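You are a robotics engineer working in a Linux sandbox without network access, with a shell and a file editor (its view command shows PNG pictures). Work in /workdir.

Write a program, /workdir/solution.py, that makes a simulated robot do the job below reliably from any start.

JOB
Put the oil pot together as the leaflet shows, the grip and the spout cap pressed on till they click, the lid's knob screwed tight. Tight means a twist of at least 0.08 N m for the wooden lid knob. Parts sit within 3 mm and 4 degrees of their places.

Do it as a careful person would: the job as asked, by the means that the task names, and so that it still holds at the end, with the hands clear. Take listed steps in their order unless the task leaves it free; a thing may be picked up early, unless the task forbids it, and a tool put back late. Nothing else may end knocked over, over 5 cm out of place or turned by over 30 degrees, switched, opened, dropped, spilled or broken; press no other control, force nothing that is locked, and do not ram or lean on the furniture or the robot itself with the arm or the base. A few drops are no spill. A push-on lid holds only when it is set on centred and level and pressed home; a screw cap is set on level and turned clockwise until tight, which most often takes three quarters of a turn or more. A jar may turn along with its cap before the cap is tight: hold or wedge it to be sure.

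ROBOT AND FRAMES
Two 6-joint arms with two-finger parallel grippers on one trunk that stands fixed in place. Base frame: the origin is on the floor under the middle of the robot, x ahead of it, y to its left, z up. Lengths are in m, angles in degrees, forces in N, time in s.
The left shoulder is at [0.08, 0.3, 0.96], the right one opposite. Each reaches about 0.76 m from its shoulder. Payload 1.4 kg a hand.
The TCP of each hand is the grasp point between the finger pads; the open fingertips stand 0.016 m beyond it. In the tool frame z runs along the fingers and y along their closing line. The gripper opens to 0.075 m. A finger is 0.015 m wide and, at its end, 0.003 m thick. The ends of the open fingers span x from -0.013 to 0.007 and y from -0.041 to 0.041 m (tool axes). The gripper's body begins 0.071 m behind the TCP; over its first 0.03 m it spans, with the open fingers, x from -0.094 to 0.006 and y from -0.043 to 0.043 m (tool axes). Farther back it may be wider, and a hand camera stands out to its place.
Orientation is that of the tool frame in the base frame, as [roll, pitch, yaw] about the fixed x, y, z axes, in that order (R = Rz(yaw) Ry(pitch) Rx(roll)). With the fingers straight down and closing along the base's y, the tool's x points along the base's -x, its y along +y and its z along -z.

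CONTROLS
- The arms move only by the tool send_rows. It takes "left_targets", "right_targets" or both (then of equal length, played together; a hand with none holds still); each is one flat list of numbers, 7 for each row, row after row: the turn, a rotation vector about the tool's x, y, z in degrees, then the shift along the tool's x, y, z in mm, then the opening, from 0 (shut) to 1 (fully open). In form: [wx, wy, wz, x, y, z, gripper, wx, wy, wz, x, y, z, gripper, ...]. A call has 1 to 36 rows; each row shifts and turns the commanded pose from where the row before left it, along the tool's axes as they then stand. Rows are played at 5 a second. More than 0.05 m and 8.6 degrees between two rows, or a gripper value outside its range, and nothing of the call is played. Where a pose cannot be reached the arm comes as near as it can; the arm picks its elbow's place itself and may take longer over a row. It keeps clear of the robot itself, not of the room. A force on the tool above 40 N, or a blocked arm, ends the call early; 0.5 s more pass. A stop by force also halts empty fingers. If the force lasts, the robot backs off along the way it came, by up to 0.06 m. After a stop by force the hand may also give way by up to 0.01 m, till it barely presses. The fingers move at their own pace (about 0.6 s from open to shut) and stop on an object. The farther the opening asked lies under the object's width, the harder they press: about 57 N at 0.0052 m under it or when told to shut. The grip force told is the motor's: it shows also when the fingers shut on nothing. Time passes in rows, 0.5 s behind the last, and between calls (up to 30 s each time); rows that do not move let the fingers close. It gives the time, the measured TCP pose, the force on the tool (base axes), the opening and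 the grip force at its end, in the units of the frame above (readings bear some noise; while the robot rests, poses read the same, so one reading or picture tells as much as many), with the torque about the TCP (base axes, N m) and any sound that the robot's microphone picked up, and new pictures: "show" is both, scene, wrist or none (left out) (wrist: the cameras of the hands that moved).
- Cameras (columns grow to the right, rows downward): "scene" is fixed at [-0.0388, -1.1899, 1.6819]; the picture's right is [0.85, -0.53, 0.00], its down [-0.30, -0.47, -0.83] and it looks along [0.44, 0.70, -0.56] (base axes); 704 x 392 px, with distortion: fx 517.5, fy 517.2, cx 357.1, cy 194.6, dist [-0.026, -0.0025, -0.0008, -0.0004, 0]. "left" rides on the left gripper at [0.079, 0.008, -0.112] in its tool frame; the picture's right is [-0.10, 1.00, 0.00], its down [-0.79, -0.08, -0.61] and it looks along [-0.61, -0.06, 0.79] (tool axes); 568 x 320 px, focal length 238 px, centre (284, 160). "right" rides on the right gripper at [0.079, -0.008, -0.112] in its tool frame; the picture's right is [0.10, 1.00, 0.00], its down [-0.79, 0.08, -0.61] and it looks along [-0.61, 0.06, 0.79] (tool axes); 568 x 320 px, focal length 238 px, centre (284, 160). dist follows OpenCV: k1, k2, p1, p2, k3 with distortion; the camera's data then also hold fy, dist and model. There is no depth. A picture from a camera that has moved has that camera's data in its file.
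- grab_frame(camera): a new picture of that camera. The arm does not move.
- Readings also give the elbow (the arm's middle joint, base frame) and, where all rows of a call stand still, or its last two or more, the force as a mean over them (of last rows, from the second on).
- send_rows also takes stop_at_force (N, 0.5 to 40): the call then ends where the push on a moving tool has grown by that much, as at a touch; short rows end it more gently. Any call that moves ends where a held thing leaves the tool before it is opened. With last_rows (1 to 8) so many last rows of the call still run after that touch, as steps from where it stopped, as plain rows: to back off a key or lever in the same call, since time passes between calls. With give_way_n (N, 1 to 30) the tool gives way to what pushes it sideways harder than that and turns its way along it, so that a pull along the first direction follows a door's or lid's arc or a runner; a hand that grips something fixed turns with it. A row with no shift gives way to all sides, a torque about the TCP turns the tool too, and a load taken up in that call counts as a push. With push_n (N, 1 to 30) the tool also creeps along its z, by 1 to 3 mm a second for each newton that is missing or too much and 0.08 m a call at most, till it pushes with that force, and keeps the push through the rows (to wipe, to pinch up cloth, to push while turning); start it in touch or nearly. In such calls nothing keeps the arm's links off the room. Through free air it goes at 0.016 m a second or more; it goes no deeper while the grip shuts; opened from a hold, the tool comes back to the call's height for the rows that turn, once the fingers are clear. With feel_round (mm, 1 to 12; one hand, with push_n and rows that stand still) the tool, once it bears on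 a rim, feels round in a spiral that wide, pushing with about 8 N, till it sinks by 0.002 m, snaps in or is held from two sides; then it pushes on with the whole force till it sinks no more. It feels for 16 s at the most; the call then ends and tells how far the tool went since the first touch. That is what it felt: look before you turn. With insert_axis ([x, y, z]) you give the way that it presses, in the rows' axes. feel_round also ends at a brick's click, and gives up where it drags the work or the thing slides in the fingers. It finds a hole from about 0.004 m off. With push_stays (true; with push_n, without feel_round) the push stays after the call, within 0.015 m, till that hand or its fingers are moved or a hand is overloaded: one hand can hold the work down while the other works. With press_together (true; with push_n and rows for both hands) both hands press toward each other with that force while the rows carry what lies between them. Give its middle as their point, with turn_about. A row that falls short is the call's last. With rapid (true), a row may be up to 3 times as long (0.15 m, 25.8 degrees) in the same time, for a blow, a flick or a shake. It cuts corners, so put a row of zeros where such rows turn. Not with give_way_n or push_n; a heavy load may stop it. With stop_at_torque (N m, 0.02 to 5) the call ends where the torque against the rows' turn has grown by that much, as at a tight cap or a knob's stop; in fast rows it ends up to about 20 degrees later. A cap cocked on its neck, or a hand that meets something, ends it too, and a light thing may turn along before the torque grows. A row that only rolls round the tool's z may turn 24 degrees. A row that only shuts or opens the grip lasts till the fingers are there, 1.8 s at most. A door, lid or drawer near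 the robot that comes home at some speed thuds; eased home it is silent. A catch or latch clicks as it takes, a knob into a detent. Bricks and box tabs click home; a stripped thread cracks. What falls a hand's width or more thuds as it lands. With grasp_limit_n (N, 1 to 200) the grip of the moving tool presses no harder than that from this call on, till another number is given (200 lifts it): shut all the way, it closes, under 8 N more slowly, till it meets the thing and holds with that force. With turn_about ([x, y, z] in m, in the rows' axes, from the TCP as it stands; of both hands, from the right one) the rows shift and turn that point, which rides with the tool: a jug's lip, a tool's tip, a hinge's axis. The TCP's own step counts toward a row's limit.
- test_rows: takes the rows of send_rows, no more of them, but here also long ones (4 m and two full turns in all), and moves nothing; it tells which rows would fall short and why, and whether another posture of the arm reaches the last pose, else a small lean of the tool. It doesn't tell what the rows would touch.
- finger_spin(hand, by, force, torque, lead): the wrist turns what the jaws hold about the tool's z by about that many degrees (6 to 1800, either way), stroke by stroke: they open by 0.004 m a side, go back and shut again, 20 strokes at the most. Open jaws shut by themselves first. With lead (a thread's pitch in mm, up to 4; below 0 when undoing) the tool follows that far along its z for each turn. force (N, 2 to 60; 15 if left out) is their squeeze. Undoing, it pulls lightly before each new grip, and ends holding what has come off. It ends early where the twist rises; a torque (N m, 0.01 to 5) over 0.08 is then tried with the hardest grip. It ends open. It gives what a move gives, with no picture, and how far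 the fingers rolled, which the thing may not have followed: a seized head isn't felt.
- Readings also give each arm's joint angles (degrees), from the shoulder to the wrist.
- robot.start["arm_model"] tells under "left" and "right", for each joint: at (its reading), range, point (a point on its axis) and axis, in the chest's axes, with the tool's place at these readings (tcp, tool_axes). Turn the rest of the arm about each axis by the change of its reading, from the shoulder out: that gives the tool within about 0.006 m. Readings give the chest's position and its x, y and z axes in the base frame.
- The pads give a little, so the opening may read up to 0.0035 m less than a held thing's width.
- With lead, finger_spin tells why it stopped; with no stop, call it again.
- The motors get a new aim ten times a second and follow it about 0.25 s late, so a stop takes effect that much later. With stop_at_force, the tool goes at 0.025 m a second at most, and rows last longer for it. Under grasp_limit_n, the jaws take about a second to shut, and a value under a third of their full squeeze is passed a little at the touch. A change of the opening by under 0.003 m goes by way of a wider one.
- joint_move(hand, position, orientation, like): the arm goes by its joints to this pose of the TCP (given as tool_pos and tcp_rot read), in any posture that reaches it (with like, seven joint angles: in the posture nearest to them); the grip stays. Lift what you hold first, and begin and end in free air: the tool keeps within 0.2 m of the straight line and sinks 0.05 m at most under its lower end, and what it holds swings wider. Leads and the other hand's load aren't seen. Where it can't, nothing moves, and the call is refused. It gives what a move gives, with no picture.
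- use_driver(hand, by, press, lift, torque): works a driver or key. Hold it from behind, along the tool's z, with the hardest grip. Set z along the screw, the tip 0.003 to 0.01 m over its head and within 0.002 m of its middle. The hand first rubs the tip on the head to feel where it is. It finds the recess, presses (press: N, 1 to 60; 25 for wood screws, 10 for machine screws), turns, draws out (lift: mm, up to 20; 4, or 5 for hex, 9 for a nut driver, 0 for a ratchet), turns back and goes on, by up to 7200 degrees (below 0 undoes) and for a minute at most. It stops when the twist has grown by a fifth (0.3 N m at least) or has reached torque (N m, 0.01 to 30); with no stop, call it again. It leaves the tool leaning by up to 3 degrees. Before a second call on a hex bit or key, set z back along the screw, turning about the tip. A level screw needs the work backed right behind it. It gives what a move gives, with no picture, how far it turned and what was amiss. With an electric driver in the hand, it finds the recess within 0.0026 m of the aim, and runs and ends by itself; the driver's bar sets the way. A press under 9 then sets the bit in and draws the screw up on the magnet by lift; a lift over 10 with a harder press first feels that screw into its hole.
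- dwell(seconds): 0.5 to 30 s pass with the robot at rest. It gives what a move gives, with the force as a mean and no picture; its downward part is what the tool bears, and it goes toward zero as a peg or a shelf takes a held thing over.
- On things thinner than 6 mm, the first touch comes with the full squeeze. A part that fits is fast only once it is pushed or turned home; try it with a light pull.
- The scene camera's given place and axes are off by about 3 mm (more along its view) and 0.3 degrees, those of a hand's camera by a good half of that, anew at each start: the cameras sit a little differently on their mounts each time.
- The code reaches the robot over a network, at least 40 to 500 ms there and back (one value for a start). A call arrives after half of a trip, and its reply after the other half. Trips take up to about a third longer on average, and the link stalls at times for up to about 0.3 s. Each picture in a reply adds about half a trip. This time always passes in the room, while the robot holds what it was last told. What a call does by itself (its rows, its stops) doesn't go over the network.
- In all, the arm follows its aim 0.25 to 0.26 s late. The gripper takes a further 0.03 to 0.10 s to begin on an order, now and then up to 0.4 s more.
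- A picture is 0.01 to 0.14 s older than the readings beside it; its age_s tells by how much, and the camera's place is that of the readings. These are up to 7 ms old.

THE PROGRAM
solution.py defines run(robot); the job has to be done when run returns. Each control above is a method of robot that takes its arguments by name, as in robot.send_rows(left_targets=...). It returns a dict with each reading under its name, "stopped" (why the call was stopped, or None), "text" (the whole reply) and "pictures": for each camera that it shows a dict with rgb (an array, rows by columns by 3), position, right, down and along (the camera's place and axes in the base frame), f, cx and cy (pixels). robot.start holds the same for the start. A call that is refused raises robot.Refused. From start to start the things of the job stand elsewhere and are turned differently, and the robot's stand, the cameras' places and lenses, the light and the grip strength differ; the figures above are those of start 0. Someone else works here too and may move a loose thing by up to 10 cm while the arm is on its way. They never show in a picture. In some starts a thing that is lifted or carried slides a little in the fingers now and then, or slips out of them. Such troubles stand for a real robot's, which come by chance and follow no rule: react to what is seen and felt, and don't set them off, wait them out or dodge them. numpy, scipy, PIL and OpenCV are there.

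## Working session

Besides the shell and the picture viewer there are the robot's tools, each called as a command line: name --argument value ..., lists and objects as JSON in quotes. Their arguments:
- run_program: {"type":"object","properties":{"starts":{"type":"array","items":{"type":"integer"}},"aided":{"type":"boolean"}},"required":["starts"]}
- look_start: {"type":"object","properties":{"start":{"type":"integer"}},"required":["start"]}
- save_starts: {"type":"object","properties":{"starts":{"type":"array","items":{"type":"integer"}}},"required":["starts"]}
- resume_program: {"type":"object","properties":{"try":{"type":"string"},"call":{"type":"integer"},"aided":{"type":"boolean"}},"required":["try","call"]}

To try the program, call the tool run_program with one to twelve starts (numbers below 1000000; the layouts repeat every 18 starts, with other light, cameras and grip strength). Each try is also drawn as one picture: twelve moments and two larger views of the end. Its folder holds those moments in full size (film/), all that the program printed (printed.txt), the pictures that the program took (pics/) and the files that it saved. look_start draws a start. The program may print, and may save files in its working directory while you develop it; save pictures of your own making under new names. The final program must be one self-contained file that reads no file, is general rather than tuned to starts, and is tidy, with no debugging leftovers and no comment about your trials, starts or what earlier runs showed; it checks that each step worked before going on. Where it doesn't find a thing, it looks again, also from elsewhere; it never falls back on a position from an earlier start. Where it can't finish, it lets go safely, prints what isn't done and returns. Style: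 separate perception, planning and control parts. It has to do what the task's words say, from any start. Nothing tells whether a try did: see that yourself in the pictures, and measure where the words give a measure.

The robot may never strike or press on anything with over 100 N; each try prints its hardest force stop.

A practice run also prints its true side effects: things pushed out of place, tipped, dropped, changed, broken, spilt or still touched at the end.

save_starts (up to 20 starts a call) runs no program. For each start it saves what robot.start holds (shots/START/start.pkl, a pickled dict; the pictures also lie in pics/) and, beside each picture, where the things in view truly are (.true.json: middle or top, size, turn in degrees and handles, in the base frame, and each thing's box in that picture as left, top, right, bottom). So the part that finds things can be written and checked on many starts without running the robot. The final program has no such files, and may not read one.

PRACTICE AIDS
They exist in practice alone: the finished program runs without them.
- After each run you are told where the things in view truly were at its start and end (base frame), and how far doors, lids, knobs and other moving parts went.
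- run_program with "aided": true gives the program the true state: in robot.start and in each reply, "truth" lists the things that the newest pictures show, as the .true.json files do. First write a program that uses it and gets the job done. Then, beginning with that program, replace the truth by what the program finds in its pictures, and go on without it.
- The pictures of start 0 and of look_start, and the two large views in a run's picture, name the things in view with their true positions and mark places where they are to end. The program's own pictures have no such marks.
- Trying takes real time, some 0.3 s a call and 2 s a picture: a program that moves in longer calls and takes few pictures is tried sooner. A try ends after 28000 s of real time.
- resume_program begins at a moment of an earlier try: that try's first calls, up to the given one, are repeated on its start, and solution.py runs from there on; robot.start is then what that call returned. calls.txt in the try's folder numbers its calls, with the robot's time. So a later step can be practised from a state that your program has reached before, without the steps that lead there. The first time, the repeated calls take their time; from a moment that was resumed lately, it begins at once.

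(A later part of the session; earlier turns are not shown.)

```bash
cd /workdir && cat src/e_scene.py
```

```text
# Tilts (degrees) at which parts rest other than upright: tipped over the board's edge, or lying.
TILTS = {"lid": (9,), "cartridge": (13, 90), "grip": (90,), "cap": (90, 180), "knob": (64, 90, 180), "cup": (60,)}


def resting(name, tilt, heading):
    """The part's pose, over the point under its middle, when it rests leaning toward the heading."""
    axes = rotation(UP * heading) @ rotation([0, tilt, 0])
    middle = axes[:2, 2] * SHAPES[name].height / 2
    return frame(-np.r_[middle, (SHAPES[name].skin() @ axes[2]).min()], axes)


def resting_ways(name, steepest=180):
    tilts = [tilt for tilt in (0, *TILTS.get(name, ())) if tilt <= steepest]
    return [resting(name, tilt * DEG, heading * DEG) for tilt in tilts
            for heading in range(0, 360, 360 if tilt % 180 == 0 else 60 if tilt < 20 else 15 if name == "grip" else 30)]


class Scene(Estimate):
    """Finds the board and the parts in pictures, and keeps track of them."""

    GATE = 70
    TILE = 0.07

    def __init__(self, chains):
        super().__init__(chains)
        self.board = None
        self.views = []
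        self.unsure = {}  # parts whose turn or lie is open, each with the first picture that may settle it
        self.doubts = {}  # how many pictures in a row did not show each part
        self.dropped = {}  # where parts left the fingers
        self.mishaps = {hand: [] for hand in HANDS}  # the postures in which something went wrong

    def shape(self, name):
        """The part's shape, without its handle or tab for as long as their direction is unknown."""
        return SHAPES[name].body if name in self.unsure else SHAPES[name]

    def middle(self, name):
        return apply(self.pose(name), UP * SHAPES[name].height / 2)

    def root(self, name):
        """The hand that carries the part, or the part at the bottom of its stack."""
        return name if self.carrier.get(name) is None else self.root(self.carrier[name])

    def stack(self, name):
        """The part and all that has been put on it."""
        return [name] + [part for rider, carrier in self.carrier.items() if carrier == name for part in self.stack(rider)]

    def held_by(self, hand):
        return next((name for name, carrier in self.carrier.items() if carrier == hand), None)

    def whole(self, name):
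        """The shape of the part's stack."""
        return SHAPES[name].carrying([(SHAPES[part], foot_on_pot(part) - foot_on_pot(name)) for part in self.stack(name)[1:]])

    def add_view(self, camera, picture):
        self.views.append(View(camera, picture, self.readings))
        return self.views[-1]

    def setting(self, view):
        """The arms and the backdrop, each with its pose in the camera."""
        pieces = []
        for hand, reading in view.readings.items():
            tool, joints = self.locate(hand, view.readings)[0], self.chains[hand].forward(reading.joints)[2]
            pieces += [apply(tool, piece) for piece in hand_pieces(reading.opening) + [CAMERA + cube(0.022)]]
            pieces += [np.vstack([a + cube(0.03), b + cube(0.03)]) for a, b in zip(joints[:4], joints[1:])]
        room = inverse(self.locate_camera(view)[0])
        return [(Hull(pieces), room), (Backdrop(self.board), room)]

    def around(self, view, name, setting):
        """All that may hide the part or show behind it."""
        return setting + [(self.shape(part), self.in_view(view, part)[0]) for part in self.local if part != name]

    def apart(self, view, name, setting):
        """The same without the part's own stack."""
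        return setting + [(self.shape(part), self.in_view(view, part)[0]) for part in self.local
                          if part not in self.stack(name)]

    def find_board(self):
        """Takes the board's lowest and highest x and y from the green in all pictures."""
        cell, first = 0.005, np.array([0.15, -0.9])
        green = np.zeros((130, 360), np.uint8)
        for view in self.views:
            camera = inverse(self.locate_camera(view)[0])
            cells = np.moveaxis(np.indices(green.shape), 0, -1) * cell + first
            pixels = view.project(apply(camera, np.dstack([cells, np.full(green.shape, BOARD_TOP)])))
            colours = view.colours(pixels)
            green |= view.shows(pixels) & (hue(colours) < -0.2) & (colours[..., 1] > 1.05 * colours[..., 2])
        green = cv2.morphologyEx(green, cv2.MORPH_OPEN, np.ones((7, 7), np.uint8))
        _, labels, sizes, _ = cv2.connectedComponentsWithStats(green)
        cells = np.argwhere((labels > 0) & (sizes[labels, cv2.CC_STAT_AREA] > 300))
        if len(cells):
            self.board = np.array([cells.min(0), cells.max(0)]) * cell + first

    def over_board(self, point, margin=0.0):
        return bool(np.all((point[:2] > self.board[0] + margin) & (point[:2] < self.board[1] - margin)))

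    def floor(self, point):
        """The point of the worktop under this one; along the board's edge, halfway down to the counter."""
        on_board = (self.over_board(point, 0.015) + self.over_board(point, -0.005)) / 2
        return np.r_[point[:2], COUNTER_TOP + on_board * (BOARD_TOP - COUNTER_TOP)]

    def worktop(self, name):
        """The lowest and highest x and y at which the part may rest."""
        return self.board + [[-0.035, -0.12], [0.05 - SHAPES[name].radius, 0.14]]

    def set_down(self, name, pose, level=20.0):
        """Starts the pose of a part that rests on the worktop afresh."""
        if tilt_of(pose) > 30 * DEG:
            deviation = spread(level, 3, 2, 12)
        elif tilt_of(pose) < DEG and self.over_board(pose[:3, 3], 0.03 if name == "lid" else 0.015):
            deviation = spread(level, 0.2, 0.1, 3)
        else:
            deviation = spread(level, 4, 6, 3)
        self.place(name, None, pose, adjoint(frame(axes=pose[:3, :3].T)) * deviation)

    def slacken(self, name, scale=1.0):
        """Allows for the held part having slid between the pads."""
        in_tool = np.r_[np.array([1.5, 0.3, 1.5]) * MM, np.array([0.4, 2.5, 0.4]) * DEG]
        self.loosen(name, adjoint(inverse(self.local[name])) * in_tool * scale)

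    def stir(self):
        """Allows for the loose parts on the pot having shifted within their play."""
        for name in LOOSE:
            if self.root(name) == "pot":
                self.relax(name, frame(SEATS[name].foot), [0.7, 0.7, 0, 0, 0, 1], spread(0.9, 0.25, 0.15, name == "strainer"))
        if self.root("knob") == "pot":
            self.relax("knob", frame(SEATS["knob"].foot), [0, 0, 1, 0.5, 0.5, 1], spread(0.3, 0.4, 0.5, 0))

    def pick_up(self, name, hand, hold):
        self.place(name, hand, hold, spread(0.4, 0.4, 0.3, 0.3))
        self.slacken(name)
        for record in (self.dropped, self.unsure, self.doubts):
            record.pop(name, None)

    def leave_on_pot(self, name):
        """Takes a part that is let go to have settled in its seat."""
        yaw = yaw_of(inverse(self.pose(SEATS[name].carrier)) @ self.pose(name)) * (name == "strainer")
        self.stir()
        self.place(name, SEATS[name].carrier, upright(SEATS[name].foot, yaw), spread(1.5, 1.5, 1.5, name == "strainer"))
        self.loosen("pot", spread(2, 0, 0, 1.5))

    def leave_on_board(self, name):
        """Takes a part that is let go to have settled on the board."""
        pose = self.pose(name)
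        if tilt_of(pose) < 30 * DEG:
            self.set_down(name, upright(np.r_[pose[:2, 3], BOARD_TOP], yaw_of(pose)), 4)
        else:
            self.set_down(name, pose, 8)
            self.unsure[name], self.dropped[name] = len(self.views), pose

    def leave_shifted(self, name, handle_pose):
        """Takes a part to have slid along with its handle."""
        before = self.pose(HANDLES[name])
        shift, turn = (handle_pose - before)[:3, 3] * [1, 1, 0], yaw_of(handle_pose @ inverse(before))
        pose = shifted(turned(self.pose(name), before[:3, 3], turn), shift)
        self.local[name] = inverse(self.pose(self.carrier[name])) @ pose
        self.stir()
        self.loosen("pot", spread(1, 0, 0, 1) * (1 + length(shift) / 0.012))

    def lose(self, name):
        self.dropped[name] = self.pose(name)
        self.forget(name)

    def doubt(self, name):
        """Has the part looked at closely before it is handled again."""
        self.doubts[name] = 2
        if self.carrier[name] is None:
            self.unsure.setdefault(name, len(self.views))

    def disbelieve(self, name):
        """Has a part that could not be made out sought afresh."""
        self.doubts[name] = 2
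        if name not in self.carrier.values():
            self.forget(name)
            self.unsure.pop(name, None)

    def fit(self, view, name, setting, farthest):
        """Fits the part to the picture near where it is believed to be."""
        pose, twists = self.in_view(view, name)
        middle = apply(pose, UP * SHAPES[name].height / 2)
        if middle[2] < 0.04 or (view.camera in HANDS and length(middle) > 0.55):
            return None
        covariance = twists @ self.covariance @ twists.T
        doubt = np.sqrt(np.trace(covariance[:3, :3]) + np.trace(covariance[3:5, 3:5]) * SHAPES[name].extent ** 2)
        reach = int(np.clip(3 + 3 * doubt * view.focal[0] / middle[2], 4, farthest))
        return fit_shape(view, self.shape(name), pose, 4 * covariance + np.diag(spread(1, 1, 0.5, 0.5) ** 2),
                         self.around(view, name, setting), reach, sure=self.carrier[name] in HANDS)

    def confirm(self, view, name, setting, farthest=36):
        """True if the picture shows the part where it should be, False if it plainly does not, else None."""
        fit = self.fit(view, name, setting, farthest)
        if fit is None:
            return None
        coloured, in_sight = colour_share(view, self.shape(name), fit.pose, self.around(view, name, setting))
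        matches = fit.share > 0.5 and fit.count >= 12 and (coloured > 0.6 or in_sight < 0.15)
        if matches and self.fuse(view, name, fit, self.GATE):
            return True
        plain = fit.sought >= 18 and in_sight > 0.35
        return False if plain and (matches or fit.share < 0.4 or coloured < 0.4) else None

    def sightings(self, view, name, setting, region, ways):
        """The likeliest resting poses of the part within the region (lowest and highest x and y), best first."""
        shape, camera, others = self.whole(name).body, setting[0][1], self.apart(view, name, setting)
        lattice = view.lattice(4)
        depth = cast_all(others, view.rays(lattice.reshape(-1, 2)))[0].reshape(lattice.shape[:2])

        def is_free(pixels):
            cell = np.clip(pixels, 0, view.size - 1).astype(int) // 4
            return view.shows(pixels) & (depth[cell[..., 1], cell[..., 0]] >= Backdrop.DEPTH)

        found = []
        for x, y in itertools.product(*(np.arange(low + self.TILE / 2, high + self.TILE / 2, self.TILE)
                                        for low, high in region.T)):
            spot = np.array([x, y, BOARD_TOP])
            seen = apply(camera, spot)
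            if seen[2] < 0.08 or np.abs(view.project(seen) / view.size - 0.5).max() > 0.75:
                continue
            if view.camera in HANDS and length(seen) > 0.6:
                continue
            count = int(self.TILE / max(1.7 * seen[2] / view.focal[0], 1.5 * MM)) + 1
            steps = ((np.arange(count) + 0.5) / count - 0.5) * self.TILE
            shifts = np.array(list(itertools.product(steps, steps, [0.0])))
            shifts = shifts[((spot + shifts)[:, :2] < region[1] + self.TILE / count).all(1)]
            for way in ways:
                scores = score_shifts(view, shape, camera @ shifted(way, spot), shifts @ camera[:3, :3].T, is_free)
                if scores.max() > 0.3:
                    found.append((scores.max(), shifted(way, spot + shifts[scores.argmax()])))
        checked = []
        for _, pose in sorted(found, key=lambda item: -item[0])[:6]:
            loose = adjoint(frame(axes=pose[:3, :3].T)) * spread(10, 3, 3, 8)
            fit = fit_shape(view, shape, camera @ pose, loose @ loose.T, others, 4)
            if fit is not None and fit.count >= 12:
                coloured, in_sight = colour_share(view, shape, fit.pose, others)
                if in_sight > 0.5 and not (name == "strainer" and self.is_lid(view, fit.pose, others)):
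                    checked.append((fit.share * coloured - 0.05 * (tilt_of(pose) > DEG), pose))
        return sorted(checked, key=lambda item: -item[0])

    @staticmethod
    def is_lid(view, pose, others):
        """Whether a disc that was taken for the strainer has the lid's red rim."""
        fit = fit_shape(view, SHAPES["lid"], pose @ frame(UP * 15 * MM), np.diag(spread(5, 5, 5, 1) ** 2), others, 4)
        return fit is not None and fit.share > 0.45

    def search(self, view, name, region, steepest=15):
        """Looks for the part on the worktop, tilted by up to so many degrees. Tells whether it was found."""
        if view.camera not in HANDS and name in ("lid", "strainer"):
            return False  # from afar they look alike
        setting = self.setting(view)
        sightings = self.sightings(view, name, setting, region, resting_ways(name, steepest))
        if not sightings or sightings[0][0] < (0.55 if view.camera in HANDS else 0.68):
            return False
        self.set_down(name, sightings[0][1])
        self.unsure[name], self.doubts[name] = self.views.index(view), 0
        for part in SHAPES:
            if self.root(part) == name and self.is_tracked(part):
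                self.confirm(view, part, setting, 5)
        return True

    def search_missing(self, view, steepest):
        for name in SHAPES:
            if name not in self.local and (steepest < 30 or max(TILTS.get(name, [0])) > 30):
                self.search(view, name, self.worktop(name), steepest)

    def is_over_seat(self, name, pose):
        return name in SEATS and length(pose[:2, 3] - apply(self.pose("pot"), foot_on_pot(name))[:2]) < 0.06

    def search_seat(self, view, name):
        """Looks whether a part that was dropped over the pot has fallen into its seat."""
        if name not in self.dropped or not self.is_over_seat(name, self.dropped[name]):
            return False
        setting = self.setting(view)
        for share in (0, 0.2, 0.4):
            self.place(name, SEATS[name].carrier, frame(SEATS[name].foot + UP * share * SEATS[name].depth), spread(6, 6, 8, 8))
            if self.confirm(view, name, setting):
                self.doubts[name] = 0
                return True
        self.forget(name)
        return False

    def recent_views(self, name, count=7):
        """The pictures since the part was found that show it largest."""
        sizes, farthest = [], 0.27 if name in ("cap", "knob") else np.inf  # from afar these look alike however they lie
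        for view in self.views[self.unsure[name]:]:
            middle = apply(self.in_view(view, name)[0], UP * SHAPES[name].height / 2)
            if middle[2] > 0.05 and length(middle) < farthest and view.shows(view.project(middle)):
                sizes.append((view.focal[0] / length(middle), view))
        return [view for _, view in sorted(sizes, key=lambda item: -item[0])[:count]]

    def find_turn(self, name, views):
        """Finds which way the pot's handle or the strainer's tab points. Tells whether that is plain."""
        turns = (np.arange(-30, 30, 0.75) if self.carrier[name] else np.arange(0, 360, 3)) * DEG
        scores = np.zeros(len(turns))
        shape = self.whole(name)
        for view in views:
            pose, others = self.in_view(view, name)[0], self.apart(view, name, self.setting(view))
            for i, turn in enumerate(turns):
                edges = visible_edges(view, shape, pose @ upright((0, 0, 0), turn), others, shape.radius + 4 * MM)
                edges = select(edges, view.shows(edges.pixels))
                if len(edges.points):
                    offsets, strength = edge_candidates(view, shape, edges, 2)
                    strength = (strength * (1 - 0.1 * offsets ** 2)).max(1)
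                    scores[i] += np.where(is_telling(edges), strength - 0.2, 0.6 * (strength - 0.25)).sum()
        best = scores.argmax()
        rival = scores[np.abs(wrapped(turns - turns[best])) > 12 * DEG].max()
        plain = is_plain(scores[best], max(rival, 2), *((1.3, 5) if self.carrier[name] else (1.6, 7)))
        self.turn(name, turns[best] * plain)
        return plain

    def find_lie(self, name, views):
        """Finds how a round part stands or lies. Tells whether that is plain."""
        views = [(view, self.setting(view)) for view in views[:3]]
        if not views:
            return False
        spot, trials = self.floor(self.middle(name)), []
        for way in resting_ways(name):
            trial = copy.copy(self)
            trial.mean, trial.covariance, trial.local = self.mean.copy(), self.covariance.copy(), dict(self.local)
            trial.set_down(name, shifted(way, spot), 6)
            for view, setting in views:
                trial.confirm(view, name, setting, 12)
            fits = [fit for fit in (trial.fit(view, name, setting, 2) for view, setting in views) if fit]
            met, sought = sum(fit.count for fit in fits), sum(fit.sought for fit in fits)
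            trials.append((2 * met - sought, met / (sought + 5), trial))
            if trials[0][1] > 0.85 and name not in self.dropped:
                break
        score, share, best = max(trials, key=lambda item: item[0])
        self.mean, self.covariance, self.local = best.mean, best.covariance, best.local
        rivals = [item[0] for item in trials if tilt_of(inverse(best.pose(name)) @ item[2].pose(name)) > 25 * DEG]
        return share > 0.55 and is_plain(score, max(rivals, default=0), 1.06, 8)

    def make_sure(self, name):
        """Tries to settle the turn or the lie of a part that was found. Tells whether it is settled."""
        find = self.find_turn if len(SHAPES[name].plates) else self.find_lie
        if name in self.unsure and find(name, self.recent_views(name)):
            del self.unsure[name]
        return name not in self.unsure

    def is_tracked(self, name):
        """Whether the part's place is known, and enough of it shows there to be fitted."""
        if name not in self.local or (name == "strainer" and name in self.carrier.values()):
            return False
        return not (self.carrier[name] in self.unsure and SEATS[name].foot[0])

    def study(self, view):
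        """Checks each known part against the picture, and seeks nearby those that have left their places.

        Gives the verdict on each part.
        """
        setting = self.setting(view)
        verdicts = {name: self.confirm(view, name, setting) for name in SHAPES if self.is_tracked(name)}
        for name in list(verdicts):
            if self.carrier[name] in HANDS and verdicts[name] is False and view.camera in HANDS:
                self.slacken(name, 4)
                verdicts[name] = self.confirm(view, name, setting)
            elif not self.carrier[name] and self.stack_verdict(name, verdicts) is False and tilt_of(self.pose(name)) < 30 * DEG:
                nearby = self.pose(name)[:2, 3] + np.array([[-0.14], [0.14]])
                verdicts[name] = self.search(view, name, np.clip(nearby, *self.worktop(name)))
        for name in verdicts:
            verdict = self.stack_verdict(name, verdicts)
            if verdict is not None and (verdict or view.camera in HANDS):
                self.doubts[name] = 0 if verdict else self.doubts.get(name, 0) + 1
        return verdicts

    def stack_verdict(self, name, verdicts):
        """The verdict on the part's stack as a whole."""
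        stack = [verdicts.get(part) for part in self.stack(name)]
        return True if True in stack else False if False in stack else None

    def is_missing(self, name):
        """Whether the part was never found or was lost, or pictures have repeatedly failed to show it."""
        return name not in self.local or (self.carrier[name] not in HANDS and self.doubts.get(name, 0) > 1)

    def misfit(self, name):
        """The shift and turn (pot's axes) by which the part is off its place."""
        return pose_to_step(inverse(self.pose("pot") @ frame(foot_on_pot(name))) @ self.pose(name))

    def offset(self, name):
        """How far the strainer is turned, or another part shifted, from its place, as a share of what the job allows."""
        misfit = self.misfit(name)
        return abs(misfit[5]) / ALLOWED_TURN if name == "strainer" else length(misfit[:2]) / ALLOWED_SHIFT


def is_plain(score, rival, ratio, lead):
    return score > max(ratio * rival, rival + lead)
```

```bash
cd /workdir && cat src/f_planning.py
```

```text
# ======================================================================================
# Planning
# ======================================================================================

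CRUISE = BOARD_TOP + 0.115  # over all that stands on the board
LIFT = 0.05
RELEASE = 2 * MM
TIGHT_PLAY = 2.5 * MM
TAB_LEAD = 1 * DEG  # screwing the knob on drags the strainer the other way
EASY_REACH = 0.49  # from an arm's foot
DRAW = 0.04  # how far a pot beyond easy reach is drawn nearer

# How each part is pinched: the points (mm, with the fingers closing along y) where the lowest corner of the
# fingertips may go, the width between the pads, the play to leave a side when closing in, and the best lean.
Pinch = namedtuple("Pinch", "points width play lean")
PINCHES = {name: Pinch(np.array(points) * MM, width * MM, play * MM, lean * DEG) for name, points, width, play, lean in (
    ("grip", [(0, 0, 36)], 27.8, 8, 15), ("cap", [(0, 0, 5)], 21.8, 8, 15),
    ("cup", [(0, 51, 62), (0, -51, 62)], 1.5, 8, 15), ("cartridge", [(1, 0, 30)], 55.8, 8, 20),
    ("strainer", [(-72, 0, 11), (68, 0, 11)], 22.4, 8, 15), ("lid", [(0, 0, 17)], 23.4, 8, 15),
    ("knob", [(0, 0, 8)], 33.8, 8, 20))}

Carry = namedtuple("Carry", "cost hand pick")  # pick: the tool's pose in the part's axes


def tool_axes(heading, lean):
    """Fingers pointing down and leaning toward the heading, with a level closing line."""
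    return rotation(UP * heading) @ rotation([0, -lean, 0]) @ np.diag([-1.0, 1, -1])


def outlook(chain, inward, reach, height):
    """A tool pose high over the worktop, turned from straight ahead toward the robot's middle."""
    heading = -np.sign(chain.base[1]) * inward
    return frame(chain.base + rotation(UP * heading) @ [reach, 0, height], tool_axes(heading, 8 * DEG))


def rest_pose(chain):
    return outlook(chain, -20 * DEG, 0.24, 0.08)


def survey_poses(scene, hand):
    middle = 0.47 if scene.board is None else scene.board[:, 0].mean()
    reach = np.clip(middle - 0.14, 0.26, 0.36)
    return [outlook(scene.chains[hand], turn * DEG, reach + more, 0.07) for turn, more in ((-20, 0), (10, 0), (40, 0.03))]


@functools.lru_cache(maxsize=None)
def grasps(name):
    """The ways to hold the part, each with its lean and the tool poses (part's axes) that are alike to the part."""
    ways = []
    leans = np.arange(-150, 155, 5) if max(TILTS.get(name, [0])) > 30 else np.arange(0, 65, 5)
    for lean, (side, point) in itertools.product(leans * DEG, enumerate(PINCHES[name].points)):
        axes = tool_axes(0, lean)
        tool = frame(point + UP * max(((PAD - TIP_CORNERS) @ axes[2]).max(), 5 * MM) - axes @ PAD, axes)
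        spins = [(90, -90)[side]] if name == "strainer" else range(0, 360, 12)
        ways.append((lean, [upright((0, 0, 0), spin * DEG) @ tool for spin in spins]))
    return ways


@functools.lru_cache(maxsize=None)
def hand_cloud(opening_mm):
    """Points all over the hand in tool axes, and the extra room that each needs."""
    points, room = [CAMERA + [[6 * MM, 0, -8 * MM]]], [[0.036]]
    for number, piece in enumerate(hand_pieces(opening_mm * MM)):
        box, spacing = piece.reshape(2, 2, 2, 3), (4 if number < 4 else 12) * MM
        for axis in range(3):
            count = int(length(np.diff(box, axis=axis)).max() / spacing) + 2
            box = np.linspace(box.take(0, axis), box.take(1, axis), count, axis=axis)
        shell = np.ones(box.shape[:3], bool)
        shell[1:-1, 1:-1, 1:-1] = False
        points.append(box[shell])
        room.append(np.full(shell.sum(), 0.0 if number < 4 else 4 * MM))
    return np.vstack(points), np.concatenate(room)


class Space:
    """The room that one hand has, with the parts and the other arm as they now stand."""

    def __init__(self, scene, hand, without=(), other_arm=True):
        self.scene, self.hand, self.chain = scene, hand, scene.chains[hand]
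        self.parts = [(SHAPES[name], inverse(scene.pose(name)), name in scene.unsure) for name in scene.local
                      if name not in without and scene.root(name) != hand]
        self.load = [apply(inverse(scene.pose(hand)) @ scene.pose(name), SHAPES[name].skin())
                     for name in scene.local if name not in without and scene.root(name) == hand]
        self.other = None
        if other_arm:
            reading = scene.readings[other_hand(hand)]
            body = apply(scene.pose(other_hand(hand)), np.vstack([hand_cloud(75)[0][::3], CAMERA + cube(0.022)]))
            self.other = cKDTree(np.vstack([body, self.links(scene.chains[other_hand(hand)], reading.joints)]))

    @staticmethod
    def links(chain, joints):
        points = chain.forward(joints)[2]
        return (np.linspace(points[2:4], points[3:5], 6).reshape(-1, 1, 3) + cube(0.03)).reshape(-1, 3)

    def gap(self, tool, opening, load=(), floor=True):
        """The least distance from the hand, and what it holds, to anything else."""
        points, room = hand_cloud(round(opening / MM))
        points = apply(tool, np.vstack([points, *self.load, *load]))
        room = np.r_[room, np.zeros(len(points) - len(room))]
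        x, height = points[:, 0], points[:, 2] - BOARD_TOP
        distance = np.minimum(height + (0 if floor else 0.02) * (room == 0), np.maximum(x - 0.15, height - 0.11))
        if self.scene.board is not None:  # behind the board stand the leaflet and kitchen things
            distance = np.minimum(distance, 0.85 * (self.scene.board[1, 0] + 0.03 + 0.55 * height - x))
        for shape, to_part, unsure in self.parts:
            local = apply(to_part, points)
            outside = np.max([length(local[:, :2]) - shape.extent, local[:, 2] - shape.height, -local[:, 2]], 0)
            near = outside < 0.04
            if near.any():
                distance[near] = np.minimum(distance[near], outside[near] if unsure else shape.distance(local[near]))
        gap = (distance - room).min()
        if self.other is not None:
            own = np.vstack([points[::5], self.links(self.chain, self.chain.solve(tool))])
            gap = min(gap, self.other.query(own, distance_upper_bound=0.08)[0].min() - 0.03)
        return min(gap, 0.04)

    def strain(self, tool, margin=3 * DEG):
        """The cost of the arm's posture at this pose; infinite out of reach."""
        joints = self.scene.joints_for(self.hand, tool)
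        room = self.chain.room(joints)
        if room < margin:
            return np.inf
        stretch = (max(55 * DEG - joints[2], 0) / (15 * DEG)) ** 2
        wrist = 0.4 * (joints[5] / (90 * DEG)) ** 2 + 0.4 * ((joints[4] - np.pi / 2) / (60 * DEG)) ** 2
        shunned = sum(1.5 * np.exp(-(length(joints - mishap) / (20 * DEG)) ** 2) for mishap in self.scene.mishaps[self.hand])
        return 3 * DEG / room + stretch + wrist + shunned

    def is_clear(self, path, opening, margin):
        """Whether the tool poses keep the margin, or near their two ends as much of it as these have."""
        ends = [(pose, self.gap(pose, opening)) for pose in (path[0], path[-1])]
        for pose in path[1:-1]:
            needed = min(gap - 1.5 * MM + 0.25 * max(length((pose - end)[:3, 3]) - 0.02, 0) for end, gap in ends)
            if self.gap(pose, opening) < min(margin, needed):
                return False
        return True

    def route(self, goal, opening):
        """Tool poses that lead clear of things from where the hand is to the goal, or None."""
        if np.isinf(self.strain(goal, 0.3 * DEG)):
            return None
        start = self.scene.pose(self.hand)
        first, last = self.chain.solve(start), self.chain.solve(goal)
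        back = np.array([0, -DEG, 0, 0, 0, 0])
        lifts = sorted(itertools.product((0, 5, 10, 16, 24), repeat=2), key=sum)
        detours = [[first + a * back, last + b * back] for a, b in lifts]
        drawn_in = [np.r_[joints[0], np.radians([-15, 105, 55, 90, 0])] for joints in (first, last)]
        detours += [[first + a * back, *drawn_in, last + b * back] for a, b in lifts[::3]]
        for margin, detour in itertools.product((0.018, 0.008), detours):
            path, corners = [start], [first] + detour + [last]
            for a, b in zip(corners, corners[1:]):
                count = int(np.ceil(np.abs((b - a) * [1, 1, 0.7, 0.5, 0.5, 0.4]).max() / (2.5 * DEG)))
                path += [self.chain.forward(joints)[0] for joints in np.linspace(a, b, count + 1)[1:]]
            path = path[:max(len(path) - 1, 1)] + [goal]
            if self.is_clear(path, opening, margin):
                return path[1:]
        return None

    def viewpoints(self, target, distance, opening, preference):
        """Tool poses from which the hand's camera has the target clear of the fingers, best first."""
        sight = np.array([-np.sin(19 * DEG), 0, np.cos(19 * DEG)])
        choices = []
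        for turn, lean, stretch in itertools.product(range(-90, 91, 15), range(0, 56, 9), (1.0, 1.2, 1.45)):
            heading = self.chain.bearing(target) + turn * DEG
            axes = tool_axes(heading, lean * DEG)
            tool = frame(target - axes @ (CAMERA + sight * distance * stretch), axes)
            choices.append((self.strain(tool) + 2 * (stretch - 1) + preference(heading, lean * DEG), tool))
        choices = sorted((item for item in choices if np.isfinite(item[0])), key=lambda item: item[0])
        return (tool for _, tool in choices if self.gap(tool, opening) > 0.022)


class Stop:
    """A pose in which a part is taken up or put down, reached straight from above."""

    def __init__(self, scene, name, pose, rise, play, holds=None):
        self.pose, self.rise, self.opening = pose, rise, PINCHES[name].width + 2 * play
        self.margin = (1 if holds else 4) * DEG
        self.spaces = {hand: Space(scene, hand, [name], other_arm=False) for hand in HANDS}
        holds = holds or {(hand, number): tools for hand in HANDS for number, (_, tools) in enumerate(grasps(name))}
        self.choices = {key: sorted((self.strain(key[0], pose @ tool), i, tool) for i, tool in enumerate(tools))
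                        for key, tools in holds.items()}
        self.best = functools.lru_cache(maxsize=None)(self.choose)

    def strain(self, hand, tool):
        if tool[2, 2] > -0.24 or abs(tool[2, 1]) > 0.25 or tool[2, 0] > 0.6:
            return np.inf
        strain = self.spaces[hand].strain(raised(tool, self.rise), self.margin)
        if np.isfinite(strain):
            strain = max(strain, self.spaces[hand].strain(tool, self.margin))
        return strain + 15 * tool[2, 1] ** 2

    def least(self, key):
        return self.choices[key][0][0]

    def choose(self, key):
        """The cost and tool pose (part's axes) of the best among the alike poses for this hand and grasp."""
        best = np.inf, None
        for strain, _, tool in self.choices[key]:
            if strain >= best[0]:
                break
            gap = min(self.spaces[key[0]].gap(raised(self.pose @ tool, height), self.opening, floor=False)
                      for height in (0, 0.015, 0.035))
            cost = strain + 3 * max(1 - gap / 0.012, 0) ** 2
            if gap > 0.4 * MM * self.margin / DEG and cost < best[0]:
                best = cost, tool
        return best


def carry_bounds(name, start, end):
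    """For each hand and grasp the least that a carry can cost, and the share of its lean in that; lowest first."""
    leans = [(lean - PINCHES[name].lean) ** 2 / (25 * DEG) ** 2 for lean, _ in grasps(name)]
    return sorted((leans[key[1]] + start.least(key) + end.least(key), leans[key[1]], key) for key in start.choices)


def plan_carry(name, start, end):
    """The best hand and grasp to take the part from one stop to another."""
    best = Carry(np.inf, None, None)
    for bound, leaning, key in carry_bounds(name, start, end):
        if bound >= best.cost:
            break
        taking, pick = start.best(key)
        if leaning + taking + end.best(key)[0] < best.cost:
            best = Carry(leaning + taking + end.best(key)[0], key[0], pick)
    return best


def free_places(scene, name, lying):
    """Poses on the board in which the part can stand, or else lie, clear of the others."""
    shape, margin = SHAPES[name], min(SHAPES[name].radius + 0.03, 0.06)
    others = [(SHAPES[part], inverse(scene.pose(part))) for part in scene.local if part != name]
    headings = np.arange(0, 360, 30 if name == "strainer" or lying else 360) * DEG
    for x, y, heading in itertools.product(scene.board[0, 0] + margin + np.array([0, 0.06]),
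                                           np.arange(scene.board[0, 1] + margin, scene.board[1, 1] - margin, 0.06), headings):
        pose = shifted(resting(name, 100 * DEG * lying, heading), (x, y, BOARD_TOP))
        if all(other.distance(apply(to_other @ pose, shape.skin())).min() > 0.03 for other, to_other in others):
            yield pose


def plan_relay(scene, name, start, holds=None):
    """A carry to a place on the board from which, gripped anew, the part can go on to its seat; and that place."""
    end = seat_stop(scene, name)
    best = np.inf, Carry(np.inf, None, None), None
    for lying in (False, True)[:1 + (90 in TILTS.get(name, ()))]:
        options = []
        for pose in free_places(scene, name, lying):
            onward = Stop(scene, name, pose, LIFT, PINCHES[name].play)
            place = Stop(scene, name, pose, LIFT, RELEASE, holds) if holds else onward
            options.append((carry_bounds(name, start or place, place)[0][0] + carry_bounds(name, onward, end)[0][0], place, onward))
        for bound, place, onward in sorted(options, key=lambda item: item[0])[:25]:
            if bound >= best[0]:
                break
            first = plan_carry(name, start or place, place)
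            cost = first.cost + plan_carry(name, onward, end).cost + length(place.pose[:3, 3] - scene.middle(name))
            if cost < best[0]:
                best = cost, first, place.pose
        if best[2] is not None:
            break
    return best[1:]


def seat_pose(scene, name):
    """Where the part goes: between the middles of the pot and of the part under it, if it has play there."""
    pot, foot = scene.pose("pot"), apply(scene.pose(SEATS[name].carrier), SEATS[name].foot)
    if name in ("strainer", "lid"):
        foot = foot + np.clip(apply(pot, foot_on_pot(name)) - foot, -MM, MM)
    return frame(foot, pot[:3, :3] @ rotation(UP * TAB_LEAD * (name == "strainer")))


def seat_stop(scene, name, holds=None):
    """The part's place on the pot. The fingers that hold the cartridge may not fit all the way down."""
    pose, short = seat_pose(scene, name), 0.02 if name == "cartridge" else 0.0
    rise = max(SEATS[name].depth + 0.014, CRUISE - pose[2, 3])
    return Stop(scene, name, raised(pose, short), rise - short, RELEASE, holds)


def taking_stop(scene, name, play):
    pose = scene.pose(name)
    rise = max(LIFT, CRUISE - apply(pose, PINCHES[name].points[0])[2])
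    if scene.carrier[name]:
        rise = max(SEATS[name].depth + 0.014 - scene.misfit(name)[2], 0.03)
    return Stop(scene, name, pose, rise, play)


def holding(scene, name):
    """The hold that a hand now has on the part, in the form that stops take."""
    spins = [0] if name == "strainer" else range(0, 360, 6)
    return {(scene.carrier[name], 0): [upright((0, 0, 0), spin * DEG) @ inverse(scene.local[name]) for spin in spins]}


def plan_taking(scene, name):
    """Where and how to take the part: so that it can go straight to its seat, or else by way of the board."""
    for play in (PINCHES[name].play, TIGHT_PLAY):
        start = taking_stop(scene, name, play)
        carry = plan_carry(name, start, seat_stop(scene, name))
        carry = carry if carry.hand else plan_relay(scene, name, start)[0]
        if carry.hand:
            break
    return start, carry


def plan_aside(scene, name):
    """The nearest place on the board where the held part can be set down, or None."""
    lying = tilt_of(scene.pose(name)) > 45 * DEG
    for pose in sorted(free_places(scene, name, lying), key=lambda pose: length(pose[:3, 3] - scene.middle(name))):
        stop = Stop(scene, name, pose, LIFT, RELEASE, holding(scene, name))
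        if plan_carry(name, stop, stop).hand:
            return pose
    return None


def plan_drawing(scene):
    """Where (pot's axes) to take the grip so that a far pot comes nearer; None if there is no need or no room."""
    pot, stack = scene.pose("pot"), scene.stack("pot")
    loose = [apply(scene.pose(name), SHAPES[name].skin()) for name in scene.local if name not in stack]

    def reaches(pose):
        return np.sort([length((pose[:3, 3] - chain.base)[:2]) for chain in scene.chains.values()])

    def rooms(pose):
        return np.array([min(scene.whole("pot").distance(apply(inverse(pose), skin)).min(), 0.06) for skin in loose])

    if "grip" not in stack or reaches(pot)[0] < EASY_REACH or any(scene.is_missing(name) for name in SEATS if name not in stack):
        return None
    goals = [shifted(pot, rotation(UP * heading * DEG) @ [-DRAW, 0, 0]) for heading in range(-90, 91, 10)]
    goals = [goal for goal in goals if scene.over_board(goal[:3, 3], 0.05) and reaches(goal)[0] < reaches(pot)[0] - DRAW / 2]
    goals = sorted(goals, key=lambda goal: reaches(goal) @ [3, 1])[:5]
    goal = next((goal for goal in goals if np.all(rooms(goal) > rooms(pot) - 3 * MM)), None)
    return None if goal is None else inverse(pot) @ goal @ scene.local["grip"]


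def plan_straightening(scene, name):
    """Where (pot's axes) to take the part's handle so that the part sits in the middle of its place."""
    pose = inverse(scene.pose("pot")) @ scene.pose(HANDLES[name])
    turn = TAB_LEAD - yaw_of(pose) if name == "strainer" else 0.0
    return frame(UP * pose[2, 3], rotation(UP * turn) @ pose[:3, :3])


def plan_strokes(scene):
    """The hand, its pose from the knob's foot in the middle of a stroke, and the stroke's angle."""
    foot = seat_pose(scene, "knob")[:3, 3]
    step, opening = 6 * DEG, PINCHES["knob"].width + 2 * PINCHES["knob"].play
    best = np.inf, None, None, None
    for hand, (lean, tools) in itertools.product(HANDS, grasps("knob")):
        if not 0 <= lean < 60 * DEG:
            continue
        space = Space(scene, hand, ["knob"], other_arm=False)
        poses = [upright(foot, space.chain.bearing(foot) + k * step) @ tools[0] for k in range(-12, 13)]
        strains = [space.strain(pose, 5 * DEG) if np.isfinite(space.strain(raised(pose, 0.035), DEG))
                   and space.gap(pose, opening) > 0.008 else np.inf for pose in poses]
        for half in range(3, 11):
            for middle in range(half, len(poses) - half):
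                cost = (lean / (25 * DEG)) ** 2 + 3 * (8 / half) ** 2 + max(strains[middle - half:middle + half + 1])
                if cost < best[0]:
                    best = cost, hand, shifted(poses[middle], -foot), 2 * half * step
    return best[1:]
```

```bash
cd /workdir && cat src/g_arm.py src/h_lookout.py
```

```text
# ======================================================================================
# Control: the arms
# ======================================================================================

class Setback(Exception):
    """A step went wrong in a way that a fresh attempt may mend."""


class Arm:
    """Moves one hand to true poses, allowing for the errors of its readings and its soft joints."""

    STIFFNESS = np.array([80, 80, 80, 40, 10, 10])  # N m for each radian that a joint lags
    TOUCH = 0.012  # the lag of a hand that has met something

    def __init__(self, robot, scene, hand):
        self.robot, self.scene, self.hand = robot, scene, hand
        self.aim = self.reading.pose
        self.opening = FULL_OPENING
        self.reply, self.clicked = None, False

    @property
    def reading(self):
        return self.scene.readings[self.hand]

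    @property
    def pose(self):
        return self.scene.pose(self.hand)

    @property
    def lag(self):
        """How far the hand is held off its aim; it presses the harder the farther that is."""
        return (self.reading.pose - self.aim)[:3, 3]

    def play(self, aims, rest=0, stride=0.03, swing=8 * DEG, **options):
        """Sends the commanded pose through the aims. Gives why it was stopped, or None."""
        rows, reached = [], []
        for aim in aims:
            start = reached[-1] if reached else self.aim
            step = pose_to_step(inverse(start) @ aim)
            count = int(max(length(step[:3]) / stride, length(step[3:]) / swing)) + 1
            reached += [start @ step_to_pose(step * (k + 1) / count) for k in range(count)]
        reached += [reached[-1] if reached else self.aim] * rest
        for before, after in zip([self.aim] + reached, reached):
            step = pose_to_step(inverse(before) @ after)
            rows.append([*step[3:] / DEG, *step[:3] / MM, self.opening / FULL_OPENING])
        for first in range(0, len(rows), 36):
            targets = {self.hand + "_targets": np.ravel(rows[first:first + 36]).tolist()}
            self.reply = self.robot.send_rows(**targets, **options)
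            self.scene.note(self.reply)
            self.clicked |= re.search("heard:.*(snap|click)", self.reply["text"]) is not None
            self.aim = reached[:first + 36][-1]
            if self.reply["stopped"] or "out of reach" in self.reply["text"]:
                self.aim = self.reading.pose
                return self.reply["stopped"] or f"the {self.hand} hand is at the end of its reach"
        return None

    def move(self, aims, **options):
        stopped = self.play(aims, **options)
        if stopped:
            raise Setback(stopped)

    def follow(self, path, rest=2, **options):
        self.move([self.scene.aim_for(self.hand, pose) for pose in path], rest=rest, **options)

    def picture(self):
        """A picture from the hand's camera, taken at rest."""
        for _ in range(4):
            before = self.reading.pose
            self.play([], rest=1, show="wrist")
            if length((self.reading.pose - before)[:3, 3]) < 1.2 * MM:
                break
        return self.reply["pictures"][self.hand]

    def travel(self, goal, opening=None):
        """Goes to the pose by a clear route, with the fingers set to the opening on the way."""
        opening = self.opening if opening is None else min(opening, FULL_OPENING)
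        path = Space(self.scene, self.hand).route(goal, max(opening, self.reading.opening))
        if path is None:
            raise Setback(f"the {self.hand} hand has no clear way")
        self.opening = opening
        self.follow(path, rest=3)
        if length(self.lag) > 0.012:
            self.aim = self.reading.pose
            self.follow([goal])

    def error(self, goal):
        """The shift and turn (base axes) that the hand lacks to the goal."""
        pose = self.pose
        return np.r_[(goal - pose)[:3, 3], rotation_vector(goal[:3, :3] @ pose[:3, :3].T)]

    def nudge(self, step, stride=0.008, **options):
        """Shifts and turns the aim so that the hand truly moves by this step (base axes)."""
        pose = self.pose
        goal = frame(pose[:3, 3] + step[:3], rotation(step[3:]) @ pose[:3, :3])
        change = inverse(self.scene.aim_for(self.hand, pose)) @ self.scene.aim_for(self.hand, goal)
        self.move([self.aim @ change], stride=stride, **options)

    def rise(self, height):
        self.nudge(np.r_[UP * height, 0, 0, 0], rest=1)

    def settle(self, goal, level=0.8 * MM, height=1.5 * MM, attempts=8):
        """Corrects the aim till the hand truly rests at the goal."""
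        for _ in range(attempts):
            error = self.error(goal)
            there = length(error[:2]) < level and abs(error[2]) < height and length(error[3:]) < 0.8 * DEG
            if there or length(self.lag) > 0.014:
                return
            self.nudge(error * min(0.8, 0.006 / length(error[:3])))

    def sink(self, goal, near=0.8 * MM):
        """Feels its way straight down till it is so near the goal or bears on something. Gives the height left."""
        for _ in range(60):
            error = self.error(goal)
            left, bearing = -error[2], self.lag[2] > 0.006
            if self.lag[2] > self.TOUCH or left < near:
                break
            down = np.clip(left / 2, 3 * MM if bearing else min(left, 2 * MM), 6 * MM)
            self.nudge(np.r_[0.6 * error[:2], 0, 0.5 * error[3:]] * (0.4 if bearing else 1) - np.r_[UP * down, 0, 0, 0])
        return -self.error(goal)[2]

    def pressing(self, reading, point, force):
        """The aim that makes a hand, which is read at this pose, press straight down on the point with the force."""
        chain = self.scene.chains[self.hand]
        joints = chain.solve(reading)
        tool, twists, _ = chain.forward(joints)
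        torques = force * twists.T @ np.r_[UP, np.cross(point, UP)]
        return chain.forward(joints - torques / self.STIFFNESS)[0] @ inverse(tool) @ reading

    def press(self, point, force):
        self.move([self.pressing(self.reading.pose, point, force)], stride=0.01)

    def ease(self):
        """Stops pressing."""
        if self.lag[2] > 4.5 * MM or length(self.lag[:2]) > 4.5 * MM:
            self.press(self.pose[:3, 3], 0.5)

    def twist(self, axis, angle, shift, force, pace, **options):
        """Turns the hand clockwise about an upright axis, pressing down and shifting it on the way.

        Tells whether the growing torque stopped it.
        """
        start, count = self.pose, int(angle / pace) + 1
        self.press(axis, force)
        path = [shifted(turned(start, axis, -angle * share), shift * share) for share in np.arange(1, count + 1) / count]
        stopped = self.play([self.pressing(self.scene.aim_for(self.hand, pose), axis, force) for pose in path], **options)
        if stopped and "torque" not in stopped:
            raise Setback(stopped)
        self.ease()
        return bool(stopped)

    def set_fingers(self, opening, **options):
        self.opening = min(opening, FULL_OPENING)
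        self.play([], rest=2, **options)

    def holds(self, name):
        width = PINCHES[name].width
        return self.opening == 0 and max(width - 5 * MM, 1.3 * MM) < self.reading.opening < width + 5 * MM

    def pinch(self, name):
        opening = self.opening
        self.set_fingers(0.0, grasp_limit_n=40)
        if not self.holds(name):
            self.set_fingers(opening)
            self.scene.doubt(name)
            raise Setback(f"the fingers missed the {name}")

    def release(self, name, rise):
        """Stops pressing, opens the fingers a little and lifts them off the part."""
        with contextlib.suppress(Setback):
            self.ease()
        self.set_fingers(PINCHES[name].width + 2 * (RELEASE if name == "cartridge" else 0.005))
        self.rise(rise)

    def back_off(self):
        """Stops pressing and rises till the hand, and what it holds, are clear of things."""
        self.ease()
        space, height = Space(self.scene, self.hand, other_arm=False), 0.0
        while (height < 0.1 and space.gap(raised(self.pose, height), self.reading.opening) < 0.012
               and np.isfinite(space.strain(raised(self.pose, height + 0.005), DEG))):
            height += 0.005
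        if height:
            self.rise(height)


# ======================================================================================
# Control: looking
# ======================================================================================

class Lookout:
    """Moves the cameras about till the scene knows where a part is."""

    def __init__(self, robot, scene, arms):
        self.robot, self.scene, self.arms = robot, scene, arms

    def picture(self, camera):
        picture = self.arms[camera].picture() if camera in HANDS else self.robot.grab_frame(camera=camera)["pictures"][camera]
        for arm in self.arms.values():
            name = self.scene.held_by(arm.hand)
            if name and not arm.holds(name):
                raise Setback(f"the {name} has slipped out of the fingers")
        return self.scene.add_view(camera, picture)

    def look(self, camera):
        return self.scene.study(self.picture(camera))

    def park(self, hand):
        """Takes an empty hand out of the way."""
        arm, pose = self.arms[hand], rest_pose(self.scene.chains[hand])
        if length(arm.error(pose)[:3]) > 0.03 and not self.scene.held_by(hand):
            arm.travel(pose)

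    def view_from(self, hand, target, distance, preference):
        """Brings the hand's camera to a view of the target. Tells whether there was one."""
        arm, space = self.arms[hand], Space(self.scene, hand)
        opening = arm.reading.opening if self.scene.held_by(hand) else FULL_OPENING
        for tool in itertools.islice(space.viewpoints(target, distance, opening, preference), 3):
            if space.route(tool, opening) is not None:
                arm.travel(tool, None if self.scene.held_by(hand) else opening)
                return True
        return False

    def watch(self, hand, target):
        """Sets the other hand's camera to see the target past this hand's fingers. Gives the cameras that watch it."""
        own = np.arctan2(*self.scene.pose(hand)[1::-1, 0])

        def preference(heading, lean):
            return 6 * (abs(np.cos(heading - own)) - 0.55) ** 2 + 2 * abs(lean - 35 * DEG)

        return [hand, other_hand(hand)][:1 + self.view_from(other_hand(hand), target, 0.24, preference)]

    def close_views(self, target):
        """Takes pictures of the target from one side after another."""
        scene = self.scene
        for hand in sorted(HANDS, key=lambda hand: bool(scene.held_by(hand)) + length(scene.chains[hand].base - target)):
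            bearing = scene.chains[hand].bearing(target)
            for turn, slant, distance in ((0, 15, 0.18), (55, 25, 0.17), (-55, 25, 0.17)):
                def preference(heading, lean):
                    return 2 * abs(heading - bearing - turn * DEG) + 2 * abs(lean - slant * DEG)

                self.park(other_hand(hand))
                if self.view_from(hand, target, distance, preference):
                    yield self.picture(hand)

    def wide_views(self):
        """Takes pictures of the whole worktop, one after another."""
        for hand in HANDS:
            self.park(hand)
        yield self.picture("scene")
        for hand, arm in self.arms.items():
            if not self.scene.held_by(hand):
                for pose in survey_poses(self.scene, hand):
                    if Space(self.scene, hand).route(pose, FULL_OPENING) is not None:
                        arm.travel(pose, FULL_OPENING)
                        yield self.picture(hand)
                self.park(hand)

    def survey(self):
        """Raises the hands, and finds the board and as many of the parts as show."""
        scene, views = self.scene, []
        for hand, arm in self.arms.items():
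            arm.follow([shifted(arm.pose, [-0.02, 0, max(0.95 - arm.pose[2, 3], 0)]), rest_pose(scene.chains[hand])])
        for view in self.wide_views():
            views.append(view)
            scene.find_board()
        if scene.board is None:
            raise Setback("the board is not in sight")
        for view in views:
            scene.study(view)
            scene.search_missing(view, 15)
        scene.study(views[0])
        scene.find_board()
        for view in views[1:]:
            scene.search_missing(view, 180)
        for name in list(scene.unsure):
            scene.unsure[name] = scene.views.index(views[0])
            scene.make_sure(name)
        return True

    def seek(self, name):
        """Looks for a missing part: first where it last was, then all over the worktop."""
        scene = self.scene
        last = scene.pose(name) if name in scene.local else scene.dropped.get(name)
        spots = [] if last is None else [scene.floor(last[:3, 3])]
        if spots and scene.is_over_seat(name, last):
            spots.insert(0, self.top_of(name))
        close = [itertools.islice(self.close_views(spot), 3) for spot in spots]
        for view in itertools.chain(*close, self.wide_views()):
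            scene.study(view)
            if not scene.is_missing(name) or scene.search_seat(view, name) or scene.search(view, name, scene.worktop(name), 180):
                return
        raise Setback(f"the {name} is not in sight")

    def locate(self, name):
        """Makes sure where the part is, and how it stands or lies."""
        scene = self.scene
        if scene.is_missing(name):
            self.seek(name)
        views = self.close_views(scene.middle(name))
        while not scene.make_sure(name):
            view = next(views, None)
            if view is not None:
                scene.study(view)
            if view is None or scene.is_missing(name):
                scene.disbelieve(name)
                raise Setback(f"the {name} cannot be made out")

    def top_of(self, name):
        """Where to look to see the part on the pot, and the strainer's tab with it."""
        aside = 0.035 if name in ("strainer", "lid") else 0.0
        return apply(self.scene.pose("pot"), foot_on_pot(name) + [0, -aside, SHAPES[name].height * (1 - 0.7 * (name == "lid"))])

    def inspect(self, name, count=2):
        """Measures anew how the part sits on the pot. Gives the pictures, up to so many, that showed it there."""
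        views = itertools.islice(self.close_views(self.top_of(name)), count + 2)
        return list(itertools.islice((view for view in views if self.scene.study(view).get(name)), count))

    def inspect_top(self):
        """Measures anew which way the strainer's tab points and, once the lid is on, how that sits."""
        scene, first = self.scene, len(self.scene.views)
        if scene.root("lid") == "pot":
            seen = self.inspect("lid", 4) and scene.find_turn("strainer", scene.views[first:])
        else:
            seen = self.inspect("strainer")
        if not seen:
            raise Setback("the top of the pot cannot be made out")
```

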